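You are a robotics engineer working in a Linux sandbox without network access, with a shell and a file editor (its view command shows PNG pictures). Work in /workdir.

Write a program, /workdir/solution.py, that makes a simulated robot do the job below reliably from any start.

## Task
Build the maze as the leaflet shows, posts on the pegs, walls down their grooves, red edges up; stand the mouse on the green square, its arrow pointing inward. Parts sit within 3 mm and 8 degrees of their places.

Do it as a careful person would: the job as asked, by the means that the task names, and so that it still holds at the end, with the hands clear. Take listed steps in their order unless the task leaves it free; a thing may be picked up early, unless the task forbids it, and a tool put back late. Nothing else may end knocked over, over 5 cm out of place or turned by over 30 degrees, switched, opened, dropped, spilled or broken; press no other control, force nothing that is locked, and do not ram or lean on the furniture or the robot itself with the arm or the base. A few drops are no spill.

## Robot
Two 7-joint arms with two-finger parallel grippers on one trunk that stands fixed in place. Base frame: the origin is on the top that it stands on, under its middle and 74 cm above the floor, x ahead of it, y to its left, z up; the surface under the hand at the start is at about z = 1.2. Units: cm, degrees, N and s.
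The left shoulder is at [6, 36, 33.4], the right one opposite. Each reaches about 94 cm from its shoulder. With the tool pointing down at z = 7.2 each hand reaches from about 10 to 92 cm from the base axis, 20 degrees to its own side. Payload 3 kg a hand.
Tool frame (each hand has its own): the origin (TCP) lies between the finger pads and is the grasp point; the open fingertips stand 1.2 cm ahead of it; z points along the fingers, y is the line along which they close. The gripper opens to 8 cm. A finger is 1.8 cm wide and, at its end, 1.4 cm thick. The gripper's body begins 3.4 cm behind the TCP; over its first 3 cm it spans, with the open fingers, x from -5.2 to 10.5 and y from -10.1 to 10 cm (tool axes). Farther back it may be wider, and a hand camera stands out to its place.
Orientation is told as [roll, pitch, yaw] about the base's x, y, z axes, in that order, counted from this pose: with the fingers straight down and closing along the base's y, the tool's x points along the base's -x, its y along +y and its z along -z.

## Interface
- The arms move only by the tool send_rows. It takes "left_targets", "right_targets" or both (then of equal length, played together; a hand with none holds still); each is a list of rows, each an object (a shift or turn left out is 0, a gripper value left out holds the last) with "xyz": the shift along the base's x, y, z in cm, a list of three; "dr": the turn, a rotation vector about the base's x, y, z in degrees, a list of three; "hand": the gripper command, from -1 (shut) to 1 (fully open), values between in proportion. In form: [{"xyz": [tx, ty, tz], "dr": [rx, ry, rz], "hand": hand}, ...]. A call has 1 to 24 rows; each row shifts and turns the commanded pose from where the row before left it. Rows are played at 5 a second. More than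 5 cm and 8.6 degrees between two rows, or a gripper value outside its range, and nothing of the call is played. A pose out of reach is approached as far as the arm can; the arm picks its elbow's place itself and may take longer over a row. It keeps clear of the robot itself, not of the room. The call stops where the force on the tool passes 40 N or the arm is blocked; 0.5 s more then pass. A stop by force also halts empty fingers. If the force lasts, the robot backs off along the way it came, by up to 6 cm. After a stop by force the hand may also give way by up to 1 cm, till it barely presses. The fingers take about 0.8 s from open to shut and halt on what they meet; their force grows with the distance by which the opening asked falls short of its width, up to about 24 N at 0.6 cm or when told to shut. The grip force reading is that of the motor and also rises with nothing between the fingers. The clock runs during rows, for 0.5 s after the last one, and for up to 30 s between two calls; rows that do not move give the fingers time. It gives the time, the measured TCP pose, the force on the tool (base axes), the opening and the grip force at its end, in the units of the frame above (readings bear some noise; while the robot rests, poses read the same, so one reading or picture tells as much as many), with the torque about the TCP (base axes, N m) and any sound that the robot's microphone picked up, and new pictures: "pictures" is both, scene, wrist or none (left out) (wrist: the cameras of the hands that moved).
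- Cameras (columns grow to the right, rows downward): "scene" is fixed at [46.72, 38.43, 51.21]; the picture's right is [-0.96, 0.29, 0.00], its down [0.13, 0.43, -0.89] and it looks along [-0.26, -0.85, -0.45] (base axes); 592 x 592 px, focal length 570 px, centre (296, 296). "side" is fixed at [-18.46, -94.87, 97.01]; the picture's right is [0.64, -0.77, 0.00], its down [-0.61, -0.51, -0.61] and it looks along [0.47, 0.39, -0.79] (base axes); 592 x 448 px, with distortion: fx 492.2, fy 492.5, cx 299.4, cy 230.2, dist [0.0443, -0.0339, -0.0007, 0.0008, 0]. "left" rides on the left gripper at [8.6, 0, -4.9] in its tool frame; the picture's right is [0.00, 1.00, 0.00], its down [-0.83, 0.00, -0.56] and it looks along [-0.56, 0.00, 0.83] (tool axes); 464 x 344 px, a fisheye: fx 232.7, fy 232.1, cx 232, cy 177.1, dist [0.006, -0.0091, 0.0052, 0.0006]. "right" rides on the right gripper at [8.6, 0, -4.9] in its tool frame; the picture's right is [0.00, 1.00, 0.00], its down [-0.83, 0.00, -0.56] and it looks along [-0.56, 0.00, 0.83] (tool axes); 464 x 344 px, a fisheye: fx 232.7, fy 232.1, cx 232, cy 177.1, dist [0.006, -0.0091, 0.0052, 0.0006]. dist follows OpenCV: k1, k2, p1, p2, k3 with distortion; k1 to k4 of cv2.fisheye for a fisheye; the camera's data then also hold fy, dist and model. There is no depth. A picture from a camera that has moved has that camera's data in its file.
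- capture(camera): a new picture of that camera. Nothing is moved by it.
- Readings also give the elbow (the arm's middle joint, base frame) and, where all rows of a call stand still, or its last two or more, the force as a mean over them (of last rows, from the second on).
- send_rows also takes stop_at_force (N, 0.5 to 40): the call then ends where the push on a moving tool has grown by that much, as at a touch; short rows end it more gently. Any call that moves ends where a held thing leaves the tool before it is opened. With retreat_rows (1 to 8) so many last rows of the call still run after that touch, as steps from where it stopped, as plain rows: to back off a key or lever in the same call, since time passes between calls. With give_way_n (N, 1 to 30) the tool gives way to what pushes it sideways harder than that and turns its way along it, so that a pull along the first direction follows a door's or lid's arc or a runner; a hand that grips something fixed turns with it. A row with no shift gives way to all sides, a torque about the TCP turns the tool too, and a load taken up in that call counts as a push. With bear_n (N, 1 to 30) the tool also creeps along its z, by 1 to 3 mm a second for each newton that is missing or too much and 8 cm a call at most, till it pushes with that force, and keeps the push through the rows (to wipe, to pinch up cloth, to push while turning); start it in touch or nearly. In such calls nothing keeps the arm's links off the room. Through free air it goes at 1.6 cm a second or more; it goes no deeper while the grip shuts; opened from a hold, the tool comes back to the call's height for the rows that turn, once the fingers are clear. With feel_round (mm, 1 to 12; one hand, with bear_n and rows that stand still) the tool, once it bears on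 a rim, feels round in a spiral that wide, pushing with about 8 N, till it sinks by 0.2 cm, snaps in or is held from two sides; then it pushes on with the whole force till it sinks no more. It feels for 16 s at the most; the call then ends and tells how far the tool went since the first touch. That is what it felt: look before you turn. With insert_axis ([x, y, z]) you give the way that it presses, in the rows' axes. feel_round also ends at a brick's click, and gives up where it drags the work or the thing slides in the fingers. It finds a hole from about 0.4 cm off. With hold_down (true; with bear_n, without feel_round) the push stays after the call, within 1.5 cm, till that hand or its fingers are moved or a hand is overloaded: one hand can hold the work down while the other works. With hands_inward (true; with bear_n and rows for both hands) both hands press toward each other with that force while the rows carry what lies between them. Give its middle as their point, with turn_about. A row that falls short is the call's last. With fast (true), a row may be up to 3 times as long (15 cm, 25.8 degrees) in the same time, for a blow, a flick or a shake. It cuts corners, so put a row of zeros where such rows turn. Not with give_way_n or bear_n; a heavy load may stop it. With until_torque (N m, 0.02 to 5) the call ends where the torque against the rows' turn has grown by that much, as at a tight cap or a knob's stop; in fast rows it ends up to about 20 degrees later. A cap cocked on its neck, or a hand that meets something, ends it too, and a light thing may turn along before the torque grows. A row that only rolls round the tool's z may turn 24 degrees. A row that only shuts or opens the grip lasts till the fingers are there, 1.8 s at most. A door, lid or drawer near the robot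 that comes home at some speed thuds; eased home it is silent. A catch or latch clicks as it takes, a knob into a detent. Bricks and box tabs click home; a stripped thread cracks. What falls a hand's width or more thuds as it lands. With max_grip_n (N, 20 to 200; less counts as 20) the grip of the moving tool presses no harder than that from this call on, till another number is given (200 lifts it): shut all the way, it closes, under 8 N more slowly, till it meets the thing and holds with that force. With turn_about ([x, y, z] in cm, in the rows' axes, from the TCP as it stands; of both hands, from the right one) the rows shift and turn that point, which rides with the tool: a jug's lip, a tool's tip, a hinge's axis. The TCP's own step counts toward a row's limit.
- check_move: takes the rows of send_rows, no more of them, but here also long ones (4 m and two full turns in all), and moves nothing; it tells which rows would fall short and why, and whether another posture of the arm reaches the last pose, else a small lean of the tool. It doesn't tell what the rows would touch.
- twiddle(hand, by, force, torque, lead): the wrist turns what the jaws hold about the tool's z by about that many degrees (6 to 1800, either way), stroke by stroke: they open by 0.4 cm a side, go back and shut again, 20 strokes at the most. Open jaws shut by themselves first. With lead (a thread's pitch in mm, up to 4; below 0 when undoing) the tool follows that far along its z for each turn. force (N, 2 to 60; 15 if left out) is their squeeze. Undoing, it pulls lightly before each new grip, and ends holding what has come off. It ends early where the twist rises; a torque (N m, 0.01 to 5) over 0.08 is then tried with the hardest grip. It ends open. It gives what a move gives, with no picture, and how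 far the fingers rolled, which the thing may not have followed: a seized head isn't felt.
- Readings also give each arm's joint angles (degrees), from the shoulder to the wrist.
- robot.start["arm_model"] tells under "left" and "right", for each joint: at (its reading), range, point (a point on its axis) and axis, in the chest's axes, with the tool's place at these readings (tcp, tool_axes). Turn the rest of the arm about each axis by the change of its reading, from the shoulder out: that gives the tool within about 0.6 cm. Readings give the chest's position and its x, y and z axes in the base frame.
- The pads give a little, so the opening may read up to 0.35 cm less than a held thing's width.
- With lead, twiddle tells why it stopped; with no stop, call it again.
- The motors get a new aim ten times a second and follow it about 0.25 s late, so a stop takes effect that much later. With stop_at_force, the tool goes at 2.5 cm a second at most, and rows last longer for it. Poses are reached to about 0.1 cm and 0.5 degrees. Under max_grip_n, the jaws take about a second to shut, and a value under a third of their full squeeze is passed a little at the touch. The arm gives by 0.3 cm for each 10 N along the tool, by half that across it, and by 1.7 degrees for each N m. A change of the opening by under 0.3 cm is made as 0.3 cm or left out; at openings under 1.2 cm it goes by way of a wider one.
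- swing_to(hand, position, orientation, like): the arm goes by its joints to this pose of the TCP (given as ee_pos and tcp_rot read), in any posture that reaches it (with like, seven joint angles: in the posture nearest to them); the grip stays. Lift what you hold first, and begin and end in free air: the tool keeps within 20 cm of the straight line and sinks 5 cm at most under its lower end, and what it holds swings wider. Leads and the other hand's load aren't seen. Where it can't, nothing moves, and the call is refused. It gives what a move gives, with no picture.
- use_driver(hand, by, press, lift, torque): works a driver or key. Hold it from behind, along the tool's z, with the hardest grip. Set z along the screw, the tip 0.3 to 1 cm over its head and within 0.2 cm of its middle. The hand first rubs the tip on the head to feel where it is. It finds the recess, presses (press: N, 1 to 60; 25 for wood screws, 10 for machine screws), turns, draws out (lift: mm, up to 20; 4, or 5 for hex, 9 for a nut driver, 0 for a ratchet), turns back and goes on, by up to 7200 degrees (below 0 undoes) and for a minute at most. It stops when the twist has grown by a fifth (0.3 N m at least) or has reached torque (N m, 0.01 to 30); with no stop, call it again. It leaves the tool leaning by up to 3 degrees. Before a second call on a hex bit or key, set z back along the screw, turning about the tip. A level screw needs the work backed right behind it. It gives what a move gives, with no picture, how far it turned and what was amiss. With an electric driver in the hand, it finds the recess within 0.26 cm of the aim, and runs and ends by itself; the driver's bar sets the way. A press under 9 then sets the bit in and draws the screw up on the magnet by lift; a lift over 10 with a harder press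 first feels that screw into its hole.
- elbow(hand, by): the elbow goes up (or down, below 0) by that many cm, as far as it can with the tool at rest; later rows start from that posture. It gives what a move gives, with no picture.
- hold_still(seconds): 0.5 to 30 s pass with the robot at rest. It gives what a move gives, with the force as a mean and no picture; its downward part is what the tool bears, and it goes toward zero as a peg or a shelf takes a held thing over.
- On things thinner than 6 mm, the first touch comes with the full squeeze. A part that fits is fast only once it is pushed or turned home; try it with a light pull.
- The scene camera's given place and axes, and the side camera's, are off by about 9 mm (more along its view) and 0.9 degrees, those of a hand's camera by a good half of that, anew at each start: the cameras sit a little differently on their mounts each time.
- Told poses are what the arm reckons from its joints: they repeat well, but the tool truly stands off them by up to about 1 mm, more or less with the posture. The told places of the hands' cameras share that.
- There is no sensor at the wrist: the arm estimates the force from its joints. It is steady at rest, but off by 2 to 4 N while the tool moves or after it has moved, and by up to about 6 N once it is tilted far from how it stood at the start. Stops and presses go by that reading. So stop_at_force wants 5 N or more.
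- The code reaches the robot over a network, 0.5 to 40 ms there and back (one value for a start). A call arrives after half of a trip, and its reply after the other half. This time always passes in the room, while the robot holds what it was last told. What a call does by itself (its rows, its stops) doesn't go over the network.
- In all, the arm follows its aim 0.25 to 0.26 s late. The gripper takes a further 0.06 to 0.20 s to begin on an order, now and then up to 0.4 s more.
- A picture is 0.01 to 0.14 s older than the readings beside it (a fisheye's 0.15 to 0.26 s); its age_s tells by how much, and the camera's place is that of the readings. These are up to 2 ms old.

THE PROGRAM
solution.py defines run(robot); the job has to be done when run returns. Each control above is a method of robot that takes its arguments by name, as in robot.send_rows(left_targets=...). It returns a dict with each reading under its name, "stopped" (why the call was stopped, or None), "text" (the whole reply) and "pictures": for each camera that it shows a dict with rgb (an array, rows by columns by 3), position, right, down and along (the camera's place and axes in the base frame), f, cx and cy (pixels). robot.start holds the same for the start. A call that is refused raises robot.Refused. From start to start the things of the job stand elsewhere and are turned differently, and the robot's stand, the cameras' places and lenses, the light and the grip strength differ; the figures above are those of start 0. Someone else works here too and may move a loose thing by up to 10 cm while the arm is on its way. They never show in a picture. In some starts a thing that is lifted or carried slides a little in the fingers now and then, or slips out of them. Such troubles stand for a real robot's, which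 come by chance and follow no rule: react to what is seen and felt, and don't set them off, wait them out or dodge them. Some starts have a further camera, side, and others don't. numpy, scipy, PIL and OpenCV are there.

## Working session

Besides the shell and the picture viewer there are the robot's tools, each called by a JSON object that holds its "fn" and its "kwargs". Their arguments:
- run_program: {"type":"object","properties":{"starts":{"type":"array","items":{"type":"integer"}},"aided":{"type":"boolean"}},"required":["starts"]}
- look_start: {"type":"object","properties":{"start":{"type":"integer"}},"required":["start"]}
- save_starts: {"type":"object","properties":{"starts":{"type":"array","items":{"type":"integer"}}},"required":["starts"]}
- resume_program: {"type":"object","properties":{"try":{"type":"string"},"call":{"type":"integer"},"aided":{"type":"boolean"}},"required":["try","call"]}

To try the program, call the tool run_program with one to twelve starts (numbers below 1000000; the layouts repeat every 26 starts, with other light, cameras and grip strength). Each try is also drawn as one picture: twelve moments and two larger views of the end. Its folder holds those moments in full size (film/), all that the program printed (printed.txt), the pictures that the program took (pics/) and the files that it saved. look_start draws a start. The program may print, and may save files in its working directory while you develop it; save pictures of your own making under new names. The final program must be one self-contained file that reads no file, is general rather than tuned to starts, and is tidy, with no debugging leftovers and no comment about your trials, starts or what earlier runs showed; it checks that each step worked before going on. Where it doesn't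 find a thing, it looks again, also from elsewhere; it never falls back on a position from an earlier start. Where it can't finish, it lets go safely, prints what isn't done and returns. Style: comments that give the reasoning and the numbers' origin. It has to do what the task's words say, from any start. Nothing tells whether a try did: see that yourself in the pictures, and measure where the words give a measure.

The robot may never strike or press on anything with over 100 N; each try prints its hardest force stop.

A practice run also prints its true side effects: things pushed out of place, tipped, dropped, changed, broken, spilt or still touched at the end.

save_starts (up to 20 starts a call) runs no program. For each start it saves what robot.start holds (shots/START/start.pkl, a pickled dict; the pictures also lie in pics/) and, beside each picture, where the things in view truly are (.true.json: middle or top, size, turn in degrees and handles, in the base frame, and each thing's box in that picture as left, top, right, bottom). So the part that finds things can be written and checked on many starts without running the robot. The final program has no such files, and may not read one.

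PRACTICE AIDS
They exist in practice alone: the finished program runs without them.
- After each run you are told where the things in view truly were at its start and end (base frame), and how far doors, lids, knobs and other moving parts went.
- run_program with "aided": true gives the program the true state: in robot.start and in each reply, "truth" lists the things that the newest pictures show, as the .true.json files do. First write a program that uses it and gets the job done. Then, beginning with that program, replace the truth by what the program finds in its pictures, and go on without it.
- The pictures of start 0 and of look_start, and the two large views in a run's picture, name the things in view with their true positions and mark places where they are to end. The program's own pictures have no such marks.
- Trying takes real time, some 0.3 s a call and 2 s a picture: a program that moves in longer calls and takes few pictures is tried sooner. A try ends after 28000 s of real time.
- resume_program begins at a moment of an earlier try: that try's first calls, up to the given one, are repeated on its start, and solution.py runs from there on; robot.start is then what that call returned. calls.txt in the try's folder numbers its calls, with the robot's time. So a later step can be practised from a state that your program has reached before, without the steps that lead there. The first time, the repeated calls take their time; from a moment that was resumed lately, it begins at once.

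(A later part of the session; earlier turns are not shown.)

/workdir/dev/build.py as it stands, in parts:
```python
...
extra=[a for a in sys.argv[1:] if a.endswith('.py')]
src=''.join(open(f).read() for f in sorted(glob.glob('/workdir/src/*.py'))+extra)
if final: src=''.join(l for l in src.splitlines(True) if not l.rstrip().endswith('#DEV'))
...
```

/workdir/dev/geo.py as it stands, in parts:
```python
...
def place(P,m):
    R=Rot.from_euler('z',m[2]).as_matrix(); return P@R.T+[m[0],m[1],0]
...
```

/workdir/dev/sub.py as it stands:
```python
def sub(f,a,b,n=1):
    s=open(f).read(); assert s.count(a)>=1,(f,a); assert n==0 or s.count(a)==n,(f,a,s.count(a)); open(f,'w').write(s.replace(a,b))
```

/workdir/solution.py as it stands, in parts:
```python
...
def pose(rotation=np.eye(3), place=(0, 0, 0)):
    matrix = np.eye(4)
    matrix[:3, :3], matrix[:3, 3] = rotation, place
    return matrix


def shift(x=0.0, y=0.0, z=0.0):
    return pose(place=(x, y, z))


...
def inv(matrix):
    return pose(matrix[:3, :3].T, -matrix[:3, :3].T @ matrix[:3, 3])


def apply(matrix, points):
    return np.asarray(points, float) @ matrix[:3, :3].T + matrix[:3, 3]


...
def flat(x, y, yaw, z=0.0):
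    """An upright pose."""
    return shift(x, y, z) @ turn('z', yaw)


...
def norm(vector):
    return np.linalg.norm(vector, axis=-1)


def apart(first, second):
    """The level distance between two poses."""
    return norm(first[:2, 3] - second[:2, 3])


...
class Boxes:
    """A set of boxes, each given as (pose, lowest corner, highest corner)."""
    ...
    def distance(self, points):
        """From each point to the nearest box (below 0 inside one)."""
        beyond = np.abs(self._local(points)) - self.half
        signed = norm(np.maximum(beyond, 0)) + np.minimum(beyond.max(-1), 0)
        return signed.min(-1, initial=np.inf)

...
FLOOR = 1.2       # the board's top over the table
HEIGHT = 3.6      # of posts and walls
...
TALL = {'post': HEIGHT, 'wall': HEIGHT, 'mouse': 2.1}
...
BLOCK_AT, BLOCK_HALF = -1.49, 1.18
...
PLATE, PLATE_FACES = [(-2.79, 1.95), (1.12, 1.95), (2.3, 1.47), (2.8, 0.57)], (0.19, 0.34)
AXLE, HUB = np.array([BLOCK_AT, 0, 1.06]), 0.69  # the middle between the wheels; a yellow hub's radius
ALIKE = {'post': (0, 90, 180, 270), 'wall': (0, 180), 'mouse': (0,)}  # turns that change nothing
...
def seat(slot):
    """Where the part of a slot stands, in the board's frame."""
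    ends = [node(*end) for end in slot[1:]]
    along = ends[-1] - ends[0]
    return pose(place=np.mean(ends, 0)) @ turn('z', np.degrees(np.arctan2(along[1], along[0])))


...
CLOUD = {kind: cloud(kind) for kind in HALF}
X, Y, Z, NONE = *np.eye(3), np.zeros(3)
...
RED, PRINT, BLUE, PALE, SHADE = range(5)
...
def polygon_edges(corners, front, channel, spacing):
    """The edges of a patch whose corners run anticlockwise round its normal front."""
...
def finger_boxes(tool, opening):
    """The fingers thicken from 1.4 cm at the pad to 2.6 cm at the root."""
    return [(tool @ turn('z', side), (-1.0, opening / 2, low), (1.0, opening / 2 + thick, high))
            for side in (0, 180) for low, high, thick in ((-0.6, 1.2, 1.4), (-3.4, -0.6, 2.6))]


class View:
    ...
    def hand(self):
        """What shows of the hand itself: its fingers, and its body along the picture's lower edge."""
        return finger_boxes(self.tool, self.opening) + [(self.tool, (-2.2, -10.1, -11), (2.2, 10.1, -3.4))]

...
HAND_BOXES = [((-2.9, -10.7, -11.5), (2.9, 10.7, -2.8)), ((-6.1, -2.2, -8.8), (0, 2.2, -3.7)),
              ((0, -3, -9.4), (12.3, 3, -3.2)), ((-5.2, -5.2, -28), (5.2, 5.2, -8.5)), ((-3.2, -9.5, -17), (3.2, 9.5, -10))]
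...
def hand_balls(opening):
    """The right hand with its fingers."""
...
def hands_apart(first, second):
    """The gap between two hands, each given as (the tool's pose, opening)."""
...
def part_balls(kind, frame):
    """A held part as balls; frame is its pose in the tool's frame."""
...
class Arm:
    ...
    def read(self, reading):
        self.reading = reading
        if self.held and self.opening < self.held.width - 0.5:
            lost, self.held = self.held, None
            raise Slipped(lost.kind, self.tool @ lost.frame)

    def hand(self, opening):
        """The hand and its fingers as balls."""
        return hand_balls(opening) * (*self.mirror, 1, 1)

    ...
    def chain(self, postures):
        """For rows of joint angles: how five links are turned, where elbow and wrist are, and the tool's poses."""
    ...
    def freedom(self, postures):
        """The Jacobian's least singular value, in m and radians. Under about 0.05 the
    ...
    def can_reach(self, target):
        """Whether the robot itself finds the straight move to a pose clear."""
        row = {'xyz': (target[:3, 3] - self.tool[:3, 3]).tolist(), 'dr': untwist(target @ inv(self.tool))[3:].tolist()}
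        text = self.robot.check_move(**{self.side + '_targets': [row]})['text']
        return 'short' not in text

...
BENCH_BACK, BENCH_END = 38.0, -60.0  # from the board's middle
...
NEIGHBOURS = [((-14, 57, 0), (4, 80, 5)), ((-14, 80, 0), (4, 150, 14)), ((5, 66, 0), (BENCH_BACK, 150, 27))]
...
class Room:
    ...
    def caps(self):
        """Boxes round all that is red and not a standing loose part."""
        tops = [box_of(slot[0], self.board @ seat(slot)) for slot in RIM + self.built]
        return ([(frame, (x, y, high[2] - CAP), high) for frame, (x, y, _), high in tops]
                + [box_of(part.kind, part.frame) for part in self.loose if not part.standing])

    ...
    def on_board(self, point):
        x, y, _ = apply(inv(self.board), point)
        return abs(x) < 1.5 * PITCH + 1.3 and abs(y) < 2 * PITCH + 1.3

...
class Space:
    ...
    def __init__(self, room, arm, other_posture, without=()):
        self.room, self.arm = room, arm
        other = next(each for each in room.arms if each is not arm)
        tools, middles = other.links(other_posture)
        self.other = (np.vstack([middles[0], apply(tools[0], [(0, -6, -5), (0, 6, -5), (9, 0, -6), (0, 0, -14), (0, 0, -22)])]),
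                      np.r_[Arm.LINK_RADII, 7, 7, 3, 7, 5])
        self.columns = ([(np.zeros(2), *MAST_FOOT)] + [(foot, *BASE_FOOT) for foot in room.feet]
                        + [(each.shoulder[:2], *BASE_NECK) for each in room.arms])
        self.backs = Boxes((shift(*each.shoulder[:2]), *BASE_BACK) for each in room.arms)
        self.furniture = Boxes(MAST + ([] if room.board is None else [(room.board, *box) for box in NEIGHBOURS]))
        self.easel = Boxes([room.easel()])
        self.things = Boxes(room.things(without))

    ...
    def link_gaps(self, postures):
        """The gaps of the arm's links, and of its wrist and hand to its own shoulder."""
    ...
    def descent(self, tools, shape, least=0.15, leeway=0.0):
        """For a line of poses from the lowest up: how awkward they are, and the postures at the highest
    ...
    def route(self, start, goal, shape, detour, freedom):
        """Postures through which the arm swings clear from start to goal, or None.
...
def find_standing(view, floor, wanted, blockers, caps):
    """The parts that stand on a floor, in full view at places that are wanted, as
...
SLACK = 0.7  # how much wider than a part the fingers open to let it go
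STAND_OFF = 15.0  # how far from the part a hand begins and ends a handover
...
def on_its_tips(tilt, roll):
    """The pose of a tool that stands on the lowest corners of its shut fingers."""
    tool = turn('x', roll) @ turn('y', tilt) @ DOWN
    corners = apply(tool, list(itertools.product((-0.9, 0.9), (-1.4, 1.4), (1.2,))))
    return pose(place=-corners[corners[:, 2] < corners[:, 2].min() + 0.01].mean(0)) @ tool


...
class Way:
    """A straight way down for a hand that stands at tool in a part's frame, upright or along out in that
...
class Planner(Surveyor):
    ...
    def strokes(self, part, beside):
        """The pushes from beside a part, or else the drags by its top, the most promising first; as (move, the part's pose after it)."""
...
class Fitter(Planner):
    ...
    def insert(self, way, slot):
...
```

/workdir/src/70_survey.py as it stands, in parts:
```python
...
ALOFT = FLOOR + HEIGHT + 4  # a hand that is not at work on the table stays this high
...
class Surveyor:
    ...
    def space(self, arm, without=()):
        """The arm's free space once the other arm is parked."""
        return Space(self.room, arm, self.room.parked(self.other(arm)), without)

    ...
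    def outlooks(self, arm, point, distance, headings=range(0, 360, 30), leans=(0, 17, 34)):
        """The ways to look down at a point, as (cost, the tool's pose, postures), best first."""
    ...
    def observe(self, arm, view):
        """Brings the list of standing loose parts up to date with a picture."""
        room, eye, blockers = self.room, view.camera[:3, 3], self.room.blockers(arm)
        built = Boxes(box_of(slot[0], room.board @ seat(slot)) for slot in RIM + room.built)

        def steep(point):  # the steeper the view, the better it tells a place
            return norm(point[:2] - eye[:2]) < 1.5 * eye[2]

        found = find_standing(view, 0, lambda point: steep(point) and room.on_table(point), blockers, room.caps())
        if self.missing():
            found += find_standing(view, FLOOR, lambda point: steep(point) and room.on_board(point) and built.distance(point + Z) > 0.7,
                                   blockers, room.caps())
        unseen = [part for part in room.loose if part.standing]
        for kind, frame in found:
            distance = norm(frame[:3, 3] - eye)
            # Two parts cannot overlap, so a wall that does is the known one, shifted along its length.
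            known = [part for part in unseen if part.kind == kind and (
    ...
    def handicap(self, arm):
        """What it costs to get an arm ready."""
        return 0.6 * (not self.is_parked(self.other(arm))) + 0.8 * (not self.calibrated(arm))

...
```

View /workdir/view/leafs.png

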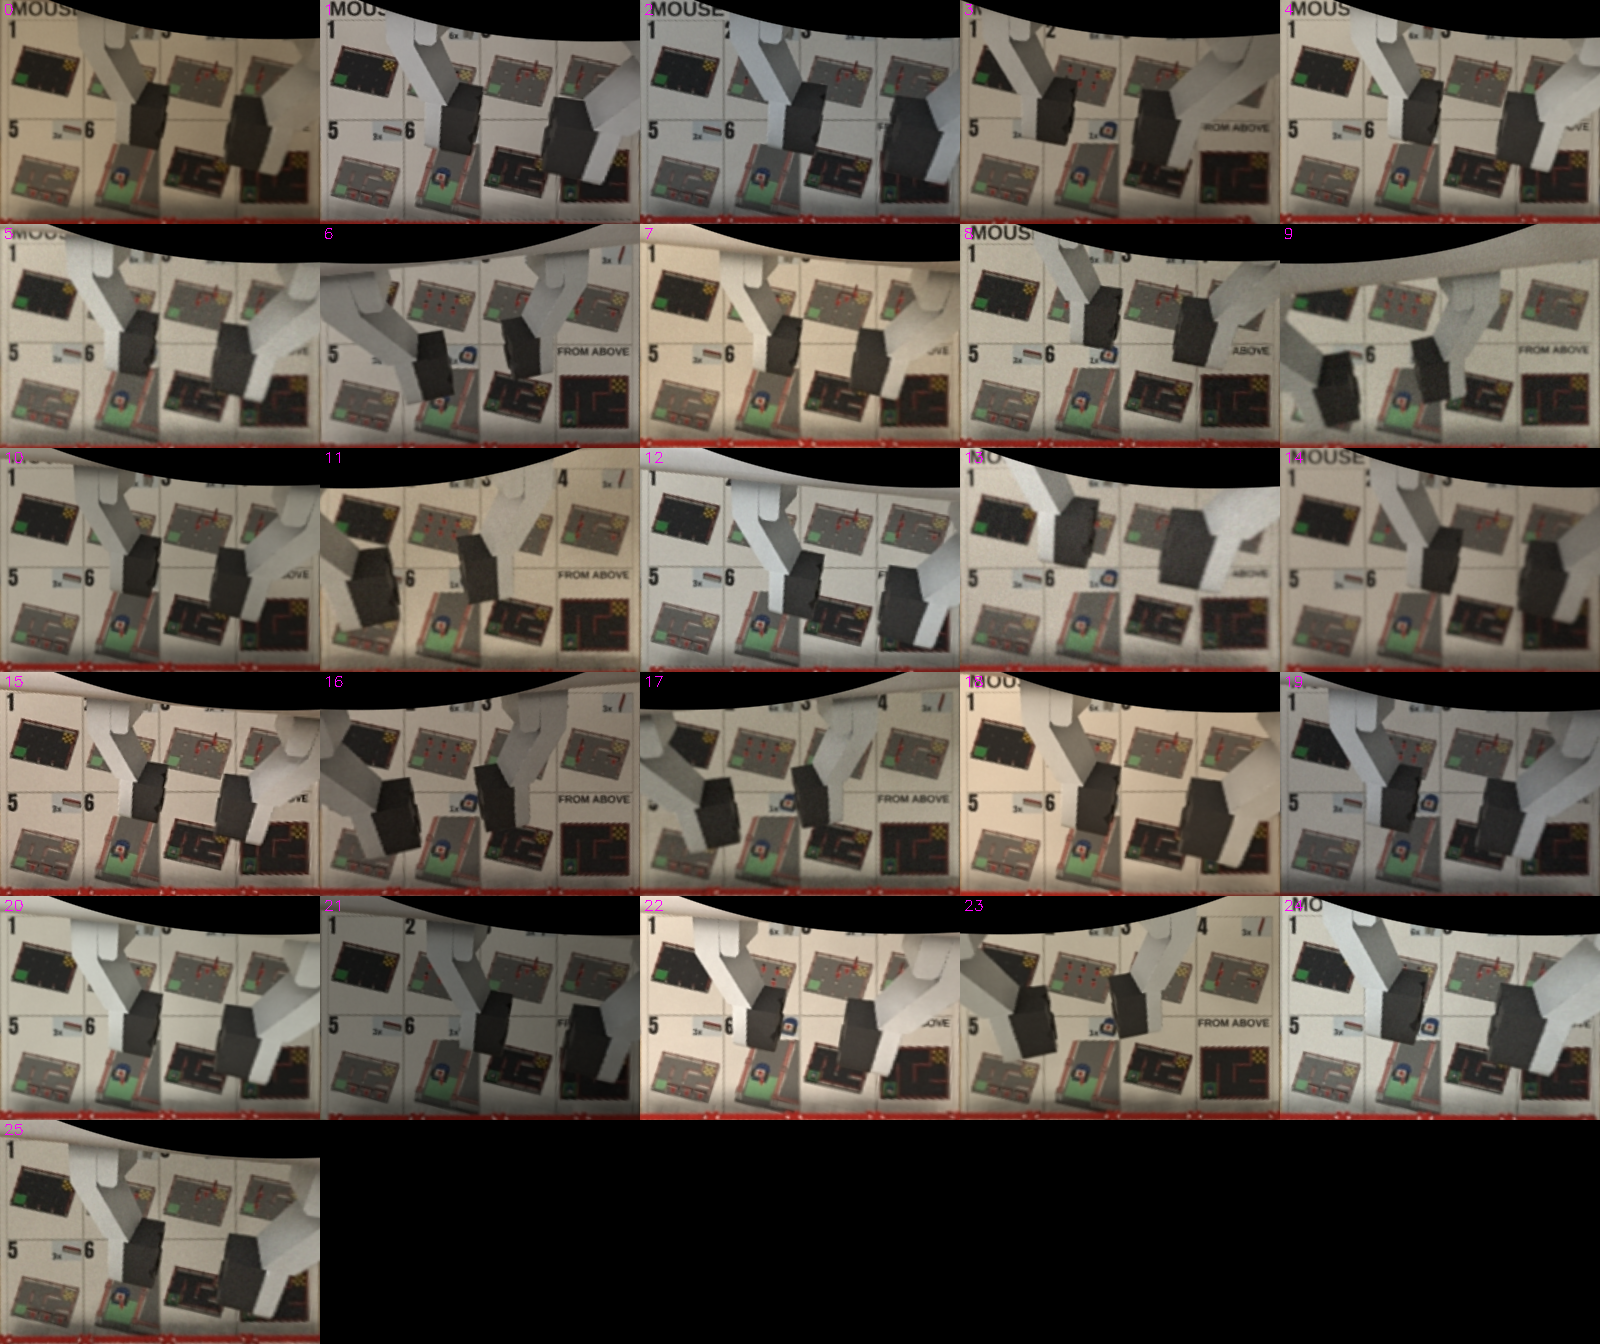

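```bash
cd /workdir && cp solution.py /tmp/before.py && awk 'length>120 && $0 !~ /#DEV$/ {print substr(FILENAME,5,2)":"FNR"|"$0}' src/*.py
```

```text
20:175|        edges.append(edge((first + second) / 2, along, np.arange(-count, count + 1) * spacing, np.cross(along, front), front, NONE, channel))
20:191|        rim = np.concatenate(polygon_edges(np.c_[clockwise, np.full(len(clockwise), height)][::-sign], sign * Z, BLUE, 0.3))
40:47|# The right hand in the tool's frame, from pictures of one hand by the other; what the robot adds was felt out with check_move.
40:63|              ((0, -3, -9.4), (12.3, 3, -3.2)), ((-5.2, -5.2, -28), (5.2, 5.2, -8.5)), ((-3.2, -9.5, -17), (3.2, 9.5, -10))]
40:71|        for z, thick in ((1.0, 0.2), (1.0, 1.2), (0.2, 0.2), (0.2, 1.2), (-0.6, 0.2), (-0.6, 1.2), (-1.6, 1.8), (-2.6, 2.35)):
40:80|        boxes, shape = Boxes(finger_boxes(tool, opening) + [(tool, *box) for box in HAND_BOXES]), hand_balls(other_opening)
40:146|        return np.vstack([self.hand(self.opening)] + ([part_balls(self.held.kind, self.held.frame)] if self.held else []))
40:168|        middles = ([centre + wrist @ (at * self.mirror) for at in ([0, 0, 0], [0, 7, 0], [0, 8, -9], [0, 6, -16], [0, 0, -24], [0, 0, -32])]
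40:200|                found.append(np.c_[np.arctan2(side * rest[:, 1, 2], side * rest[:, 0, 2]), side * np.arccos(rest[:, 2, 2]),
50:87|            boxes += [(shift(*arm.shoulder[:2]), (-6, -6, top), (6, 6, arm.shoulder[2])), (shift(*arm.shoulder[:2]), *BASE_BACK)]
50:96|            boxes += [(pose(place=middle), (-0.8 * radius,) * 3, (0.8 * radius,) * 3) for middle, radius in zip(middles, Arm.LINK_RADII)]
50:113|        return -45 < x < BENCH_BACK and BENCH_END < y < NEIGHBOURS[0][0][1] and not self.on_board(point) and not under_leaflet
50:132|    # On a straight move the arm picks its elbow's place itself, up to 3 cm off the planned one; from wrist to upper arm:
50:139|        self.other = (np.vstack([middles[0], apply(tools[0], [(0, -6, -5), (0, 6, -5), (9, 0, -6), (0, 0, -14), (0, 0, -22)])]),
50:149|        own = np.minimum(self.backs.distance(points), (norm(points[..., None, :] - self.other[0]) - self.other[1]).min(-1))
50:151|            across, over = norm(points[..., :2] - middle) - radius, np.maximum(points[..., 2] - top, bottom - points[..., 2])
50:172|        gap = np.minimum(self._gap(middles[:, :10], radii[:10], self.SWAY), (middles[:, :10, 2] - radii[:10]).min(1) - 7)
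50:176|        other = ((norm(middles[:, :2, None] - self.other[0]) - self.other[1]).min(2) - radii[:2] - self.WRIST_MARGINS).min(1)
50:182|        # Each has a twin with joints 1 and 3 half a turn round. From the more wound-up of the two there is hardly a way back.
50:191|                          + np.maximum(30 - middles[:, 6, 2], 0) / 5 + np.maximum(2 - self.arm.freedom(postures) / 0.04, 0)
50:215|            total = np.where(change < 30, np.maximum(cost, higher_cost[:, None]) + change / 100, np.inf).min(1, initial=np.inf)
50:230|            return np.array([np.minimum(big, self.link_gaps(postures)), small, height, self.arm.freedom(postures)]).min(1)
50:256|                paths = [next((path + [via] for path in tree[:1] + sorted(tree[1:], key=lambda path: norm(path[-1] - via))[:2]
60:75|            frame, share = max((fit_standing(view, kind, guess, blockers) for guess in guesses), key=lambda result: result[1])
60:118|        starts += [pose(place=along * (tool @ held.expected)[:3, 0]) @ tool for along in (-2.4, -1.6, -0.8, 0.8, 1.6, 2.4)]
60:119|    free, free_share = max((fit_from(start, (0.5, 0.1, 0.5, 0.3, 5, 0.3), (0.3, 0.1, 0.3, 0.3, 5, 0.3)) for start in starts),
60:160|        rows += [np.r_[middle + point + half * normal, normal * 4 * half.prod() / half[axis] / len(grid)] for point in grid]
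60:165|    """The same for a part. Of the mouse, only the bare circuit board and the block have any area: its wheels are black."""
60:170|    bare = (np.abs(plate[:, 1]) < np.interp(plate[:, 0], *np.transpose(PLATE))) & ((plate[:, 0] > BLOCK_AT + BLOCK_HALF) | (plate[:, 5] < 0))
60:220|    blue = np.mean([view.sample(view.blues[::2, ::2] * each, view.project(round_seed) / 2) for view, each in zip(views, signs)])
60:222|    (guess, area), kind = max(((cover(views, signs, kind, seed, near), kind) for kind in kinds), key=lambda result: result[0][1])
60:225|    for end in [guess] + [guess @ shift(z=pivot) @ turn(axis, 180) @ shift(z=-pivot) for axis in ('xyz' if kind == 'mouse' else 'x')]:
70:34|            way = space.route(arm.joints, goals[5 * attempt % len(goals)], arm.shape(), attempt // 2 % 2 * attempt, freedom)
70:117|            options = [(tool, postures) for _, tool, postures in self.outlooks(arm, middle + nearer, 32, leans=(17, 34) if tried else (0, 17))
70:134|        frame, share = fit([view], moved(BOARD_EDGES, inv(near)), self.room.board @ near, spread, (reach, 3, 2, 2), blockers)
70:139|        for _, tool, postures in self.outlooks(arm, self.room.board[:2, 3] + (12, 0), 40, headings=(0, -20, 20), leans=(34,)):
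70:161|            found += find_standing(view, FLOOR, lambda point: steep(point) and room.on_board(point) and built.distance(point + Z) > 0.7,
70:168|                apart(part.frame, frame) < 1.5 or Boxes(solids(kind, frame)).distance(apply(part.frame, CLOUD[kind])).min() < -0.4)]
70:180|            if (steep(part.middle) and view.shows(outline(part.kind, part.frame), blockers + room.things([part])[1:]).all()
70:254|        grid = np.array([point for point in grid if (room.on_table(point) or room.on_board(point)) and room.off_feet(point) > 0])
80:48|        x, y, z = np.vstack([apply(inv(pose(place=height * self.out) @ tool), CLOUD[self.kind]) for height in heights]).T
80:61|    return [Grip('mouse', flat(x, 0, side + flip, clear + tip_depth(tilt, roll)), tilt, roll, skew, cost) for flip in (0, 180)
80:87|        return by_cost(grip for each in itertools.product(tilts, (0, 12, -12), (0, 18, -18)) for grip in mouse_grips(*each))
80:103|        lines, shares = [(Y, AXLE, wheels, 2), (Z, AXLE, wheels, 2)] + [(X, NONE, points, 3)] * int(abs(up[2]) > 0.85), (0,)
80:105|        lines, shares = [(axis, HEIGHT / 2 * Z, points, 2) for axis in (X, Y, Z)[kind == 'wall':]], (0, 0.55, -0.55, 0.8, -0.8)
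80:117|            grips.append(Grip(kind, level @ shift(offset, 0, height), tilt, roll, 0, cost + 2.5 * max(1.4 - depth, 0) + abs(share), up))
80:123|    """The upright grips by which the other hand can take over a part that one holds by the given grip, as (cost, grip)."""
80:130|        moments = ([((given.holding, given.width), (shift(z=back) @ grip.holding, grip.opening + 1)) for back in (0, 1.5, 4, 8)]
80:131|                   + [((given.holding @ shift(z=-back), given.width + SLACK), (grip.holding, grip.width)) for back in (0, 1.5, 4, 8)])
80:156|                cost, postures = space.descent([pose(place=height * up) @ turned @ tool for height in heights], self.arm.hand(opening))
80:182|        return Way(space, self.room.board @ seat(slot), tool, width + SLACK, ALIKE[slot[0]], (0, 0.8, 1.4, 2.0) if slot[0] == 'wall' else (0,))
80:230|        for roll, tilt, (rank, point), (first, later), yaw in itertools.product((0, 15, -15), (0, 20, 40, 50, 60), enumerate(points), spaces, yaws):
80:232|            cost, ways, worst = self.handicap(first.arm) + (tilt / (28 if beside else 22)) ** 2 + abs(roll) / 7 + rank / 4, [], 0
80:235|                    ways.append(Way(later if ways else first, flat(*place[:2], yaw, place[2]), on_its_tips(tilt, roll), 0))
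80:264|        """The pushes from beside a part, or else the drags by its top, the most promising first; as (move, the part's pose after it)."""
80:267|        spots = apply(part.frame, [(x, 0, TALL[part.kind] / 2) for x in {'post': (0,), 'wall': (0, 2, -2, 3.6, -3.6), 'mouse': (BLOCK_AT,)}[part.kind]])
80:274|                      for height in ((0.3, 1.7) if points[:, 2].max() > floor + 3 else (0.3,)) for aside in (0, 0.5, -0.5)]
80:281|        """A stroke that gets a part out of a tight place: to where it can be taken, or else to where it has more room."""
80:283|        for move, frame in itertools.chain(*(itertools.islice(self.strokes(part, beside), 6) for beside in (True, False))):
80:299|        strays = [part for part in room.loose if room.on_board(part.middle) or front and apart(part.frame, room.board @ seat(slot)) < 8]
80:314|        return sorted(step, key=lambda slot: min(apart(self.room.board @ seat(slot), pose(place=arm.shoulder)) for arm in self.arms))
80:356|                give_cost, gives = give_space.descent([frame @ holding @ shift(z=-back) for back in (STAND_OFF, STAND_OFF / 2, 0)], giver.shape(), ALOFT)
90:62|        if self.space(arm).descent([tool, halfway], arm.hand(grip.opening), 0.05, 0.3)[0] == np.inf or not arm.can_reach(tool):
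90:238|            arm.play_rows([{}] * 5 + arm.rows_to(pose(place=move.stroke) @ arm.tool, 0.5), bear_n=8, insert_axis=[0, 0, -1])
90:272|            if hands_apart((giver.tool, giver.opening), (tool, taker.opening)) < 0 or not taker.move(tool, 0.5, stop_at_force=8):
90:323|            if part.kind == slot[0] and part.frame[2, 2] > 0.95 and apart(part.frame, room.board @ seat(slot)) < 0.5 and part.presses < 2:
90:390|        print(f'Not finished: {fault}. Still to be put in:', ', '.join(f'{kind} at {places}' for kind, *places in undone))
```

```bash
cd /workdir && cp -r src dev/src_v3 && cat > /tmp/wrap.py <<'E'
import glob,collections
F={f.split('/')[-1][:2]:f for f in glob.glob('/workdir/src/*.py')}
L={k:open(f).read().split('\n') for k,f in F.items()}
def brk(k,n,mark,indent=None):
    """break before mark, aligned with the innermost open bracket"""
    s=L[k][n-1]; i=s.index(mark); st=[]
    for j,c in enumerate(s[:i]):
        if c in '([{': st.append(j)
        elif c in ')]}' and st: st.pop()
    ind=indent if indent is not None else st[-1]+1 if st else len(s)-len(s.lstrip())
    L[k][n-1]=s[:i].rstrip()+'\n'+' '*ind+s[i:]
def put(k,n,t): L[k][n-1]=t
brk('20',175,'np.cross(along, front)')
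put('20',191,"""        corners = np.c_[clockwise, np.full(len(clockwise), height)][::-sign]
        rim = np.concatenate(polygon_edges(corners, sign * Z, BLUE, 0.3))""")
put('40',47,"# The right hand in the tool's frame, from pictures of one hand by the other;\n# what the robot adds was felt out with check_move.")
brk('40',63,'((-3.2, -9.5')
brk('40',71,'(-1.6, 1.8)')
put('40',80,"""        boxes = Boxes(finger_boxes(tool, opening) + [(tool, *box) for box in HAND_BOXES])
        shape = hand_balls(other_opening)""")
put('40',146,"""        held = [part_balls(self.held.kind, self.held.frame)] if self.held else []
        return np.vstack([self.hand(self.opening)] + held)""")
brk('40',168,'for at in')
brk('40',200,'side * np.arccos')
brk('50',87,'(shift(*arm.shoulder[:2]), *BASE')
brk('50',96,'for middle')
put('50',113,"""        near = -45 < x < BENCH_BACK and BENCH_END < y < NEIGHBOURS[0][0][1]
        return near and not self.on_board(point) and not under_leaflet""")
put('50',132,"    # On a straight move the arm picks its elbow's place itself, up to 3 cm off the planned one.\n    # From wrist to upper arm:")
put('50',139,"""        hand = apply(tools[0], [(0, -6, -5), (0, 6, -5), (9, 0, -6), (0, 0, -14), (0, 0, -22)])
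        self.other = np.vstack([middles[0], hand]), np.r_[Arm.LINK_RADII, 7, 7, 3, 7, 5]""")
assert L['50'][139].strip().startswith('np.r_[Arm.LINK_RADII'); L['50'][139]=None
brk('50',149,'(norm(points')
put('50',151,"""            across = norm(points[..., :2] - middle) - radius
            over = np.maximum(points[..., 2] - top, bottom - points[..., 2])""")
brk('50',172,'(middles[:, :10, 2]')
brk('50',176,'- radii[:2]')
put('50',182,"        # Each has a twin with joints 1 and 3 half a turn round.\n        # From the more wound-up of the two there is hardly a way back.")
brk('50',191,'+ np.maximum(2 -')
put('50',215,"""            through = np.maximum(cost, higher_cost[:, None]) + change / 100
            total = np.where(change < 30, through, np.inf).min(1, initial=np.inf)""")
put('50',230,"""            big = np.minimum(big, self.link_gaps(postures))
            return np.array([big, small, height, self.arm.freedom(postures)]).min(1)""")
brk('50',256,'for path in')
brk('60',75,'key=lambda')
brk('60',118,'for along')
brk('60',119,'for start in')
brk('60',160,'for point in')
put('60',165,'    """The same for a part. Of the mouse, only the bare circuit board and the block have\n    any area: its wheels are black."""')
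put('60',170,"""    bare = ((np.abs(plate[:, 1]) < np.interp(plate[:, 0], *np.transpose(PLATE)))
            & ((plate[:, 0] > BLOCK_AT + BLOCK_HALF) | (plate[:, 5] < 0)))""")
brk('60',220,'for view, each')
brk('60',222,'key=lambda')
brk('60',225,'for axis in')
put('70',34,"""            goal, detour = goals[5 * attempt % len(goals)], attempt // 2 % 2 * attempt
            way = space.route(arm.joints, goal, arm.shape(), detour, freedom)""")
put('70',117,"""            leans = (17, 34) if tried else (0, 17)
            options = [(tool, postures) for _, tool, postures in self.outlooks(arm, middle + nearer, 32, leans=leans)""")
brk('70',134,'spread, (reach')
put('70',139,"""        point = self.room.board[:2, 3] + (12, 0)
        for _, _, postures in self.outlooks(arm, point, 40, headings=(0, -20, 20), leans=(34,)):""")
put('70',161,"""            found += find_standing(view, FLOOR, free_floor, blockers, room.caps())""")
assert L['70'][161].strip()=='blockers, room.caps())'; L['70'][161]=None
brk('70',168,'or Boxes')
brk('70',180,'and view.shows',20)
brk('70',254,'if (room.on_table')
put('80',48,"""        tools = [pose(place=height * self.out) @ tool for height in heights]
        x, y, z = np.vstack([apply(inv(each), CLOUD[self.kind]) for each in tools]).T""")
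brk('80',61,'for flip')
brk('80',87,'for grip in')
put('80',103,"""        lines = [(Y, AXLE, wheels, 2), (Z, AXLE, wheels, 2)] + [(X, NONE, points, 3)] * int(abs(up[2]) > 0.85)
        shares = (0,)""")
put('80',105,"""        lines = [(axis, HEIGHT / 2 * Z, points, 2) for axis in (X, Y, Z)[kind == 'wall':]]
        shares = (0, 0.55, -0.55, 0.8, -0.8)""")
brk('80',117,'cost + 2.5')
put('80',123,'    """The upright grips by which the other hand can take over a part that one holds by the\n    given grip, as (cost, grip)."""')
brk('80',130,'for back')
brk('80',131,'for back')
put('80',156,"""                line = [pose(place=height * up) @ turned @ tool for height in heights]
                cost, postures = space.descent(line, self.arm.hand(opening))""")
put('80',182,"""        shorts = (0, 0.8, 1.4, 2.0) if slot[0] == 'wall' else (0,)
        return Way(space, self.room.board @ seat(slot), tool, width + SLACK, ALIKE[slot[0]], shorts)""")
put('80',230,"""        choices = itertools.product((0, 15, -15), (0, 20, 40, 50, 60), enumerate(points), spaces, yaws)
        for roll, tilt, (rank, point), (first, later), yaw in choices:""")
put('80',232,"""            cost = self.handicap(first.arm) + (tilt / (28 if beside else 22)) ** 2 + abs(roll) / 7 + rank / 4
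            ways, worst = [], 0""")
put('80',235,"""                    frame = flat(*place[:2], yaw, place[2])
                    ways.append(Way(later if ways else first, frame, on_its_tips(tilt, roll), 0))""")
put('80',264,'        """The pushes from beside a part, or else the drags by its top, the most promising first;\n        as (move, the part\'s pose after it)."""')
put('80',267,"""        offsets = {'post': (0,), 'wall': (0, 2, -2, 3.6, -3.6), 'mouse': (BLOCK_AT,)}[part.kind]
        spots = apply(part.frame, [(x, 0, TALL[part.kind] / 2) for x in offsets])""")
brk('80',274,'for aside')
put('80',281,'        """A stroke that gets a part out of a tight place: to where it can be taken, or else has more room."""')
put('80',283,"""        strokes = (itertools.islice(self.strokes(part, beside), 6) for beside in (True, False))
        for move, frame in itertools.chain(*strokes):""")
brk('80',299,'if room.on_board')
put('80',314,"""        return sorted(step, key=lambda slot: min(apart(self.room.board @ seat(slot), pose(place=arm.shoulder))
                                                 for arm in self.arms))""")
put('80',356,"""                line = [frame @ holding @ shift(z=-back) for back in (STAND_OFF, STAND_OFF / 2, 0)]
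                give_cost, gives = give_space.descent(line, giver.shape(), ALOFT)""")
put('90',62,"""        cost, _ = self.space(arm).descent([tool, halfway], arm.hand(grip.opening), 0.05, 0.3)
        if cost == np.inf or not arm.can_reach(tool):""")
brk('90',238,'bear_n=8')
put('90',272,"""            if (hands_apart((giver.tool, giver.opening), (tool, taker.opening)) < 0
                    or not taker.move(tool, 0.5, stop_at_force=8)):""")
put('90',323,"""            if (part.kind == slot[0] and part.frame[2, 2] > 0.95 and part.presses < 2
                    and apart(part.frame, room.board @ seat(slot)) < 0.5):""")
brk('90',390,"', '.join")
for k,f in F.items(): open(f,'w').write('\n'.join(l for l in L[k] if l is not None))
import sys; sys.path.insert(0,'/workdir/dev')
from sub import sub
sub('src/70_survey.py',"""            return norm(point[:2] - eye[:2]) < 1.5 * eye[2]
""","""            return norm(point[:2] - eye[:2]) < 1.5 * eye[2]

        def free_floor(point):
            return steep(point) and room.on_board(point) and built.distance(point + Z) > 0.7
""")
E
python /tmp/wrap.py && python dev/build.py final && awk 'length>120{print FNR": "length}' solution.py; python - <<'E'
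import ast,difflib
a,b=(ast.unparse(ast.parse(open(f).read())).splitlines() for f in ('/tmp/before.py','/workdir/solution.py'))
for l in difflib.unified_diff(a,b,lineterm='',n=0):
    if not l.startswith('@@'): print(l[0],l[1:].strip()[:175])
E
```

```text
2362 lines
- --
+ ++
- rim = np.concatenate(polygon_edges(np.c_[clockwise, np.full(len(clockwise), height)][::-sign], sign * Z, BLUE, 0.3))
+ corners = np.c_[clockwise, np.full(len(clockwise), height)][::-sign]
+ rim = np.concatenate(polygon_edges(corners, sign * Z, BLUE, 0.3))
- boxes, shape = (Boxes(finger_boxes(tool, opening) + [(tool, *box) for box in HAND_BOXES]), hand_balls(other_opening))
+ boxes = Boxes(finger_boxes(tool, opening) + [(tool, *box) for box in HAND_BOXES])
+ shape = hand_balls(other_opening)
- return np.vstack([self.hand(self.opening)] + ([part_balls(self.held.kind, self.held.frame)] if self.held else []))
+ held = [part_balls(self.held.kind, self.held.frame)] if self.held else []
+ return np.vstack([self.hand(self.opening)] + held)
- return -45 < x < BENCH_BACK and BENCH_END < y < NEIGHBOURS[0][0][1] and (not self.on_board(point)) and (not under_leaflet)
+ near = -45 < x < BENCH_BACK and BENCH_END < y < NEIGHBOURS[0][0][1]
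+ return near and (not self.on_board(point)) and (not under_leaflet)
- self.other = (np.vstack([middles[0], apply(tools[0], [(0, -6, -5), (0, 6, -5), (9, 0, -6), (0, 0, -14), (0, 0, -22)])]), np.r_[Arm.LINK_RADII, 7, 7, 3, 7, 5])
+ hand = apply(tools[0], [(0, -6, -5), (0, 6, -5), (9, 0, -6), (0, 0, -14), (0, 0, -22)])
+ self.other = (np.vstack([middles[0], hand]), np.r_[Arm.LINK_RADII, 7, 7, 3, 7, 5])
- across, over = (norm(points[..., :2] - middle) - radius, np.maximum(points[..., 2] - top, bottom - points[..., 2]))
+ across = norm(points[..., :2] - middle) - radius
+ over = np.maximum(points[..., 2] - top, bottom - points[..., 2])
- total = np.where(change < 30, np.maximum(cost, higher_cost[:, None]) + change / 100, np.inf).min(1, initial=np.inf)
+ through = np.maximum(cost, higher_cost[:, None]) + change / 100
+ total = np.where(change < 30, through, np.inf).min(1, initial=np.inf)
- return np.array([np.minimum(big, self.link_gaps(postures)), small, height, self.arm.freedom(postures)]).min(1)
+ big = np.minimum(big, self.link_gaps(postures))
+ return np.array([big, small, height, self.arm.freedom(postures)]).min(1)
- """The same for a part. Of the mouse, only the bare circuit board and the block have any area: its wheels are black."""
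+ """The same for a part. Of the mouse, only the bare circuit board and the block have
+ any area: its wheels are black."""
- way = space.route(arm.joints, goals[5 * attempt % len(goals)], arm.shape(), attempt // 2 % 2 * attempt, freedom)
+ goal, detour = (goals[5 * attempt % len(goals)], attempt // 2 % 2 * attempt)
+ way = space.route(arm.joints, goal, arm.shape(), detour, freedom)
- options = [(tool, postures) for _, tool, postures in self.outlooks(arm, middle + nearer, 32, leans=(17, 34) if tried else (0, 17)) if all((norm(untwist(inv(old) @ tool)[3:]) >
+ leans = (17, 34) if tried else (0, 17)
+ options = [(tool, postures) for _, tool, postures in self.outlooks(arm, middle + nearer, 32, leans=leans) if all((norm(untwist(inv(old) @ tool)[3:]) > 55 for old in tried))]
- for _, tool, postures in self.outlooks(arm, self.room.board[:2, 3] + (12, 0), 40, headings=(0, -20, 20), leans=(34,)):
+ point = self.room.board[:2, 3] + (12, 0)
+ for _, _, postures in self.outlooks(arm, point, 40, headings=(0, -20, 20), leans=(34,)):
+ 
+ def free_floor(point):
+ return steep(point) and room.on_board(point) and (built.distance(point + Z) > 0.7)
- found += find_standing(view, FLOOR, lambda point: steep(point) and room.on_board(point) and (built.distance(point + Z) > 0.7), blockers, room.caps())
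+ found += find_standing(view, FLOOR, free_floor, blockers, room.caps())
- x, y, z = np.vstack([apply(inv(pose(place=height * self.out) @ tool), CLOUD[self.kind]) for height in heights]).T
+ tools = [pose(place=height * self.out) @ tool for height in heights]
+ x, y, z = np.vstack([apply(inv(each), CLOUD[self.kind]) for each in tools]).T
- lines, shares = ([(Y, AXLE, wheels, 2), (Z, AXLE, wheels, 2)] + [(X, NONE, points, 3)] * int(abs(up[2]) > 0.85), (0,))
+ lines = [(Y, AXLE, wheels, 2), (Z, AXLE, wheels, 2)] + [(X, NONE, points, 3)] * int(abs(up[2]) > 0.85)
+ shares = (0,)
- lines, shares = ([(axis, HEIGHT / 2 * Z, points, 2) for axis in (X, Y, Z)[kind == 'wall':]], (0, 0.55, -0.55, 0.8, -0.8))
+ lines = [(axis, HEIGHT / 2 * Z, points, 2) for axis in (X, Y, Z)[kind == 'wall':]]
+ shares = (0, 0.55, -0.55, 0.8, -0.8)
- """The upright grips by which the other hand can take over a part that one holds by the given grip, as (cost, grip)."""
+ """The upright grips by which the other hand can take over a part that one holds by the
+ given grip, as (cost, grip)."""
- cost, postures = space.descent([pose(place=height * up) @ turned @ tool for height in heights], self.arm.hand(opening))
+ line = [pose(place=height * up) @ turned @ tool for height in heights]
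+ cost, postures = space.descent(line, self.arm.hand(opening))
- return Way(space, self.room.board @ seat(slot), tool, width + SLACK, ALIKE[slot[0]], (0, 0.8, 1.4, 2.0) if slot[0] == 'wall' else (0,))
+ shorts = (0, 0.8, 1.4, 2.0) if slot[0] == 'wall' else (0,)
+ return Way(space, self.room.board @ seat(slot), tool, width + SLACK, ALIKE[slot[0]], shorts)
- for roll, tilt, (rank, point), (first, later), yaw in itertools.product((0, 15, -15), (0, 20, 40, 50, 60), enumerate(points), spaces, yaws):
- cost, ways, worst = (self.handicap(first.arm) + (tilt / (28 if beside else 22)) ** 2 + abs(roll) / 7 + rank / 4, [], 0)
+ choices = itertools.product((0, 15, -15), (0, 20, 40, 50, 60), enumerate(points), spaces, yaws)
+ for roll, tilt, (rank, point), (first, later), yaw in choices:
+ cost = self.handicap(first.arm) + (tilt / (28 if beside else 22)) ** 2 + abs(roll) / 7 + rank / 4
+ ways, worst = ([], 0)
- ways.append(Way(later if ways else first, flat(*place[:2], yaw, place[2]), on_its_tips(tilt, roll), 0))
+ frame = flat(*place[:2], yaw, place[2])
+ ways.append(Way(later if ways else first, frame, on_its_tips(tilt, roll), 0))
- """The pushes from beside a part, or else the drags by its top, the most promising first; as (move, the part's pose after it)."""
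+ """The pushes from beside a part, or else the drags by its top, the most promising first;
+ as (move, the part's pose after it)."""
- spots = apply(part.frame, [(x, 0, TALL[part.kind] / 2) for x in {'post': (0,), 'wall': (0, 2, -2, 3.6, -3.6), 'mouse': (BLOCK_AT,)}[part.kind]])
+ offsets = {'post': (0,), 'wall': (0, 2, -2, 3.6, -3.6), 'mouse': (BLOCK_AT,)}[part.kind]
+ spots = apply(part.frame, [(x, 0, TALL[part.kind] / 2) for x in offsets])
- """A stroke that gets a part out of a tight place: to where it can be taken, or else to where it has more room."""
+ """A stroke that gets a part out of a tight place: to where it can be taken, or else has more room."""
- for move, frame in itertools.chain(*(itertools.islice(self.strokes(part, beside), 6) for beside in (True, False))):
+ strokes = (itertools.islice(self.strokes(part, beside), 6) for beside in (True, False))
+ for move, frame in itertools.chain(*strokes):
- give_cost, gives = give_space.descent([frame @ holding @ shift(z=-back) for back in (STAND_OFF, STAND_OFF / 2, 0)], giver.shape(), ALOFT)
+ line = [frame @ holding @ shift(z=-back) for back in (STAND_OFF, STAND_OFF / 2, 0)]
+ give_cost, gives = give_space.descent(line, giver.shape(), ALOFT)
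- if self.space(arm).descent([tool, halfway], arm.hand(grip.opening), 0.05, 0.3)[0] == np.inf or not arm.can_reach(tool):
+ cost, _ = self.space(arm).descent([tool, halfway], arm.hand(grip.opening), 0.05, 0.3)
+ if cost == np.inf or not arm.can_reach(tool):
- if part.kind == slot[0] and part.frame[2, 2] > 0.95 and (apart(part.frame, room.board @ seat(slot)) < 0.5) and (part.presses < 2):
+ if part.kind == slot[0] and part.frame[2, 2] > 0.95 and (part.presses < 2) and (apart(part.frame, room.board @ seat(slot)) < 0.5):
```

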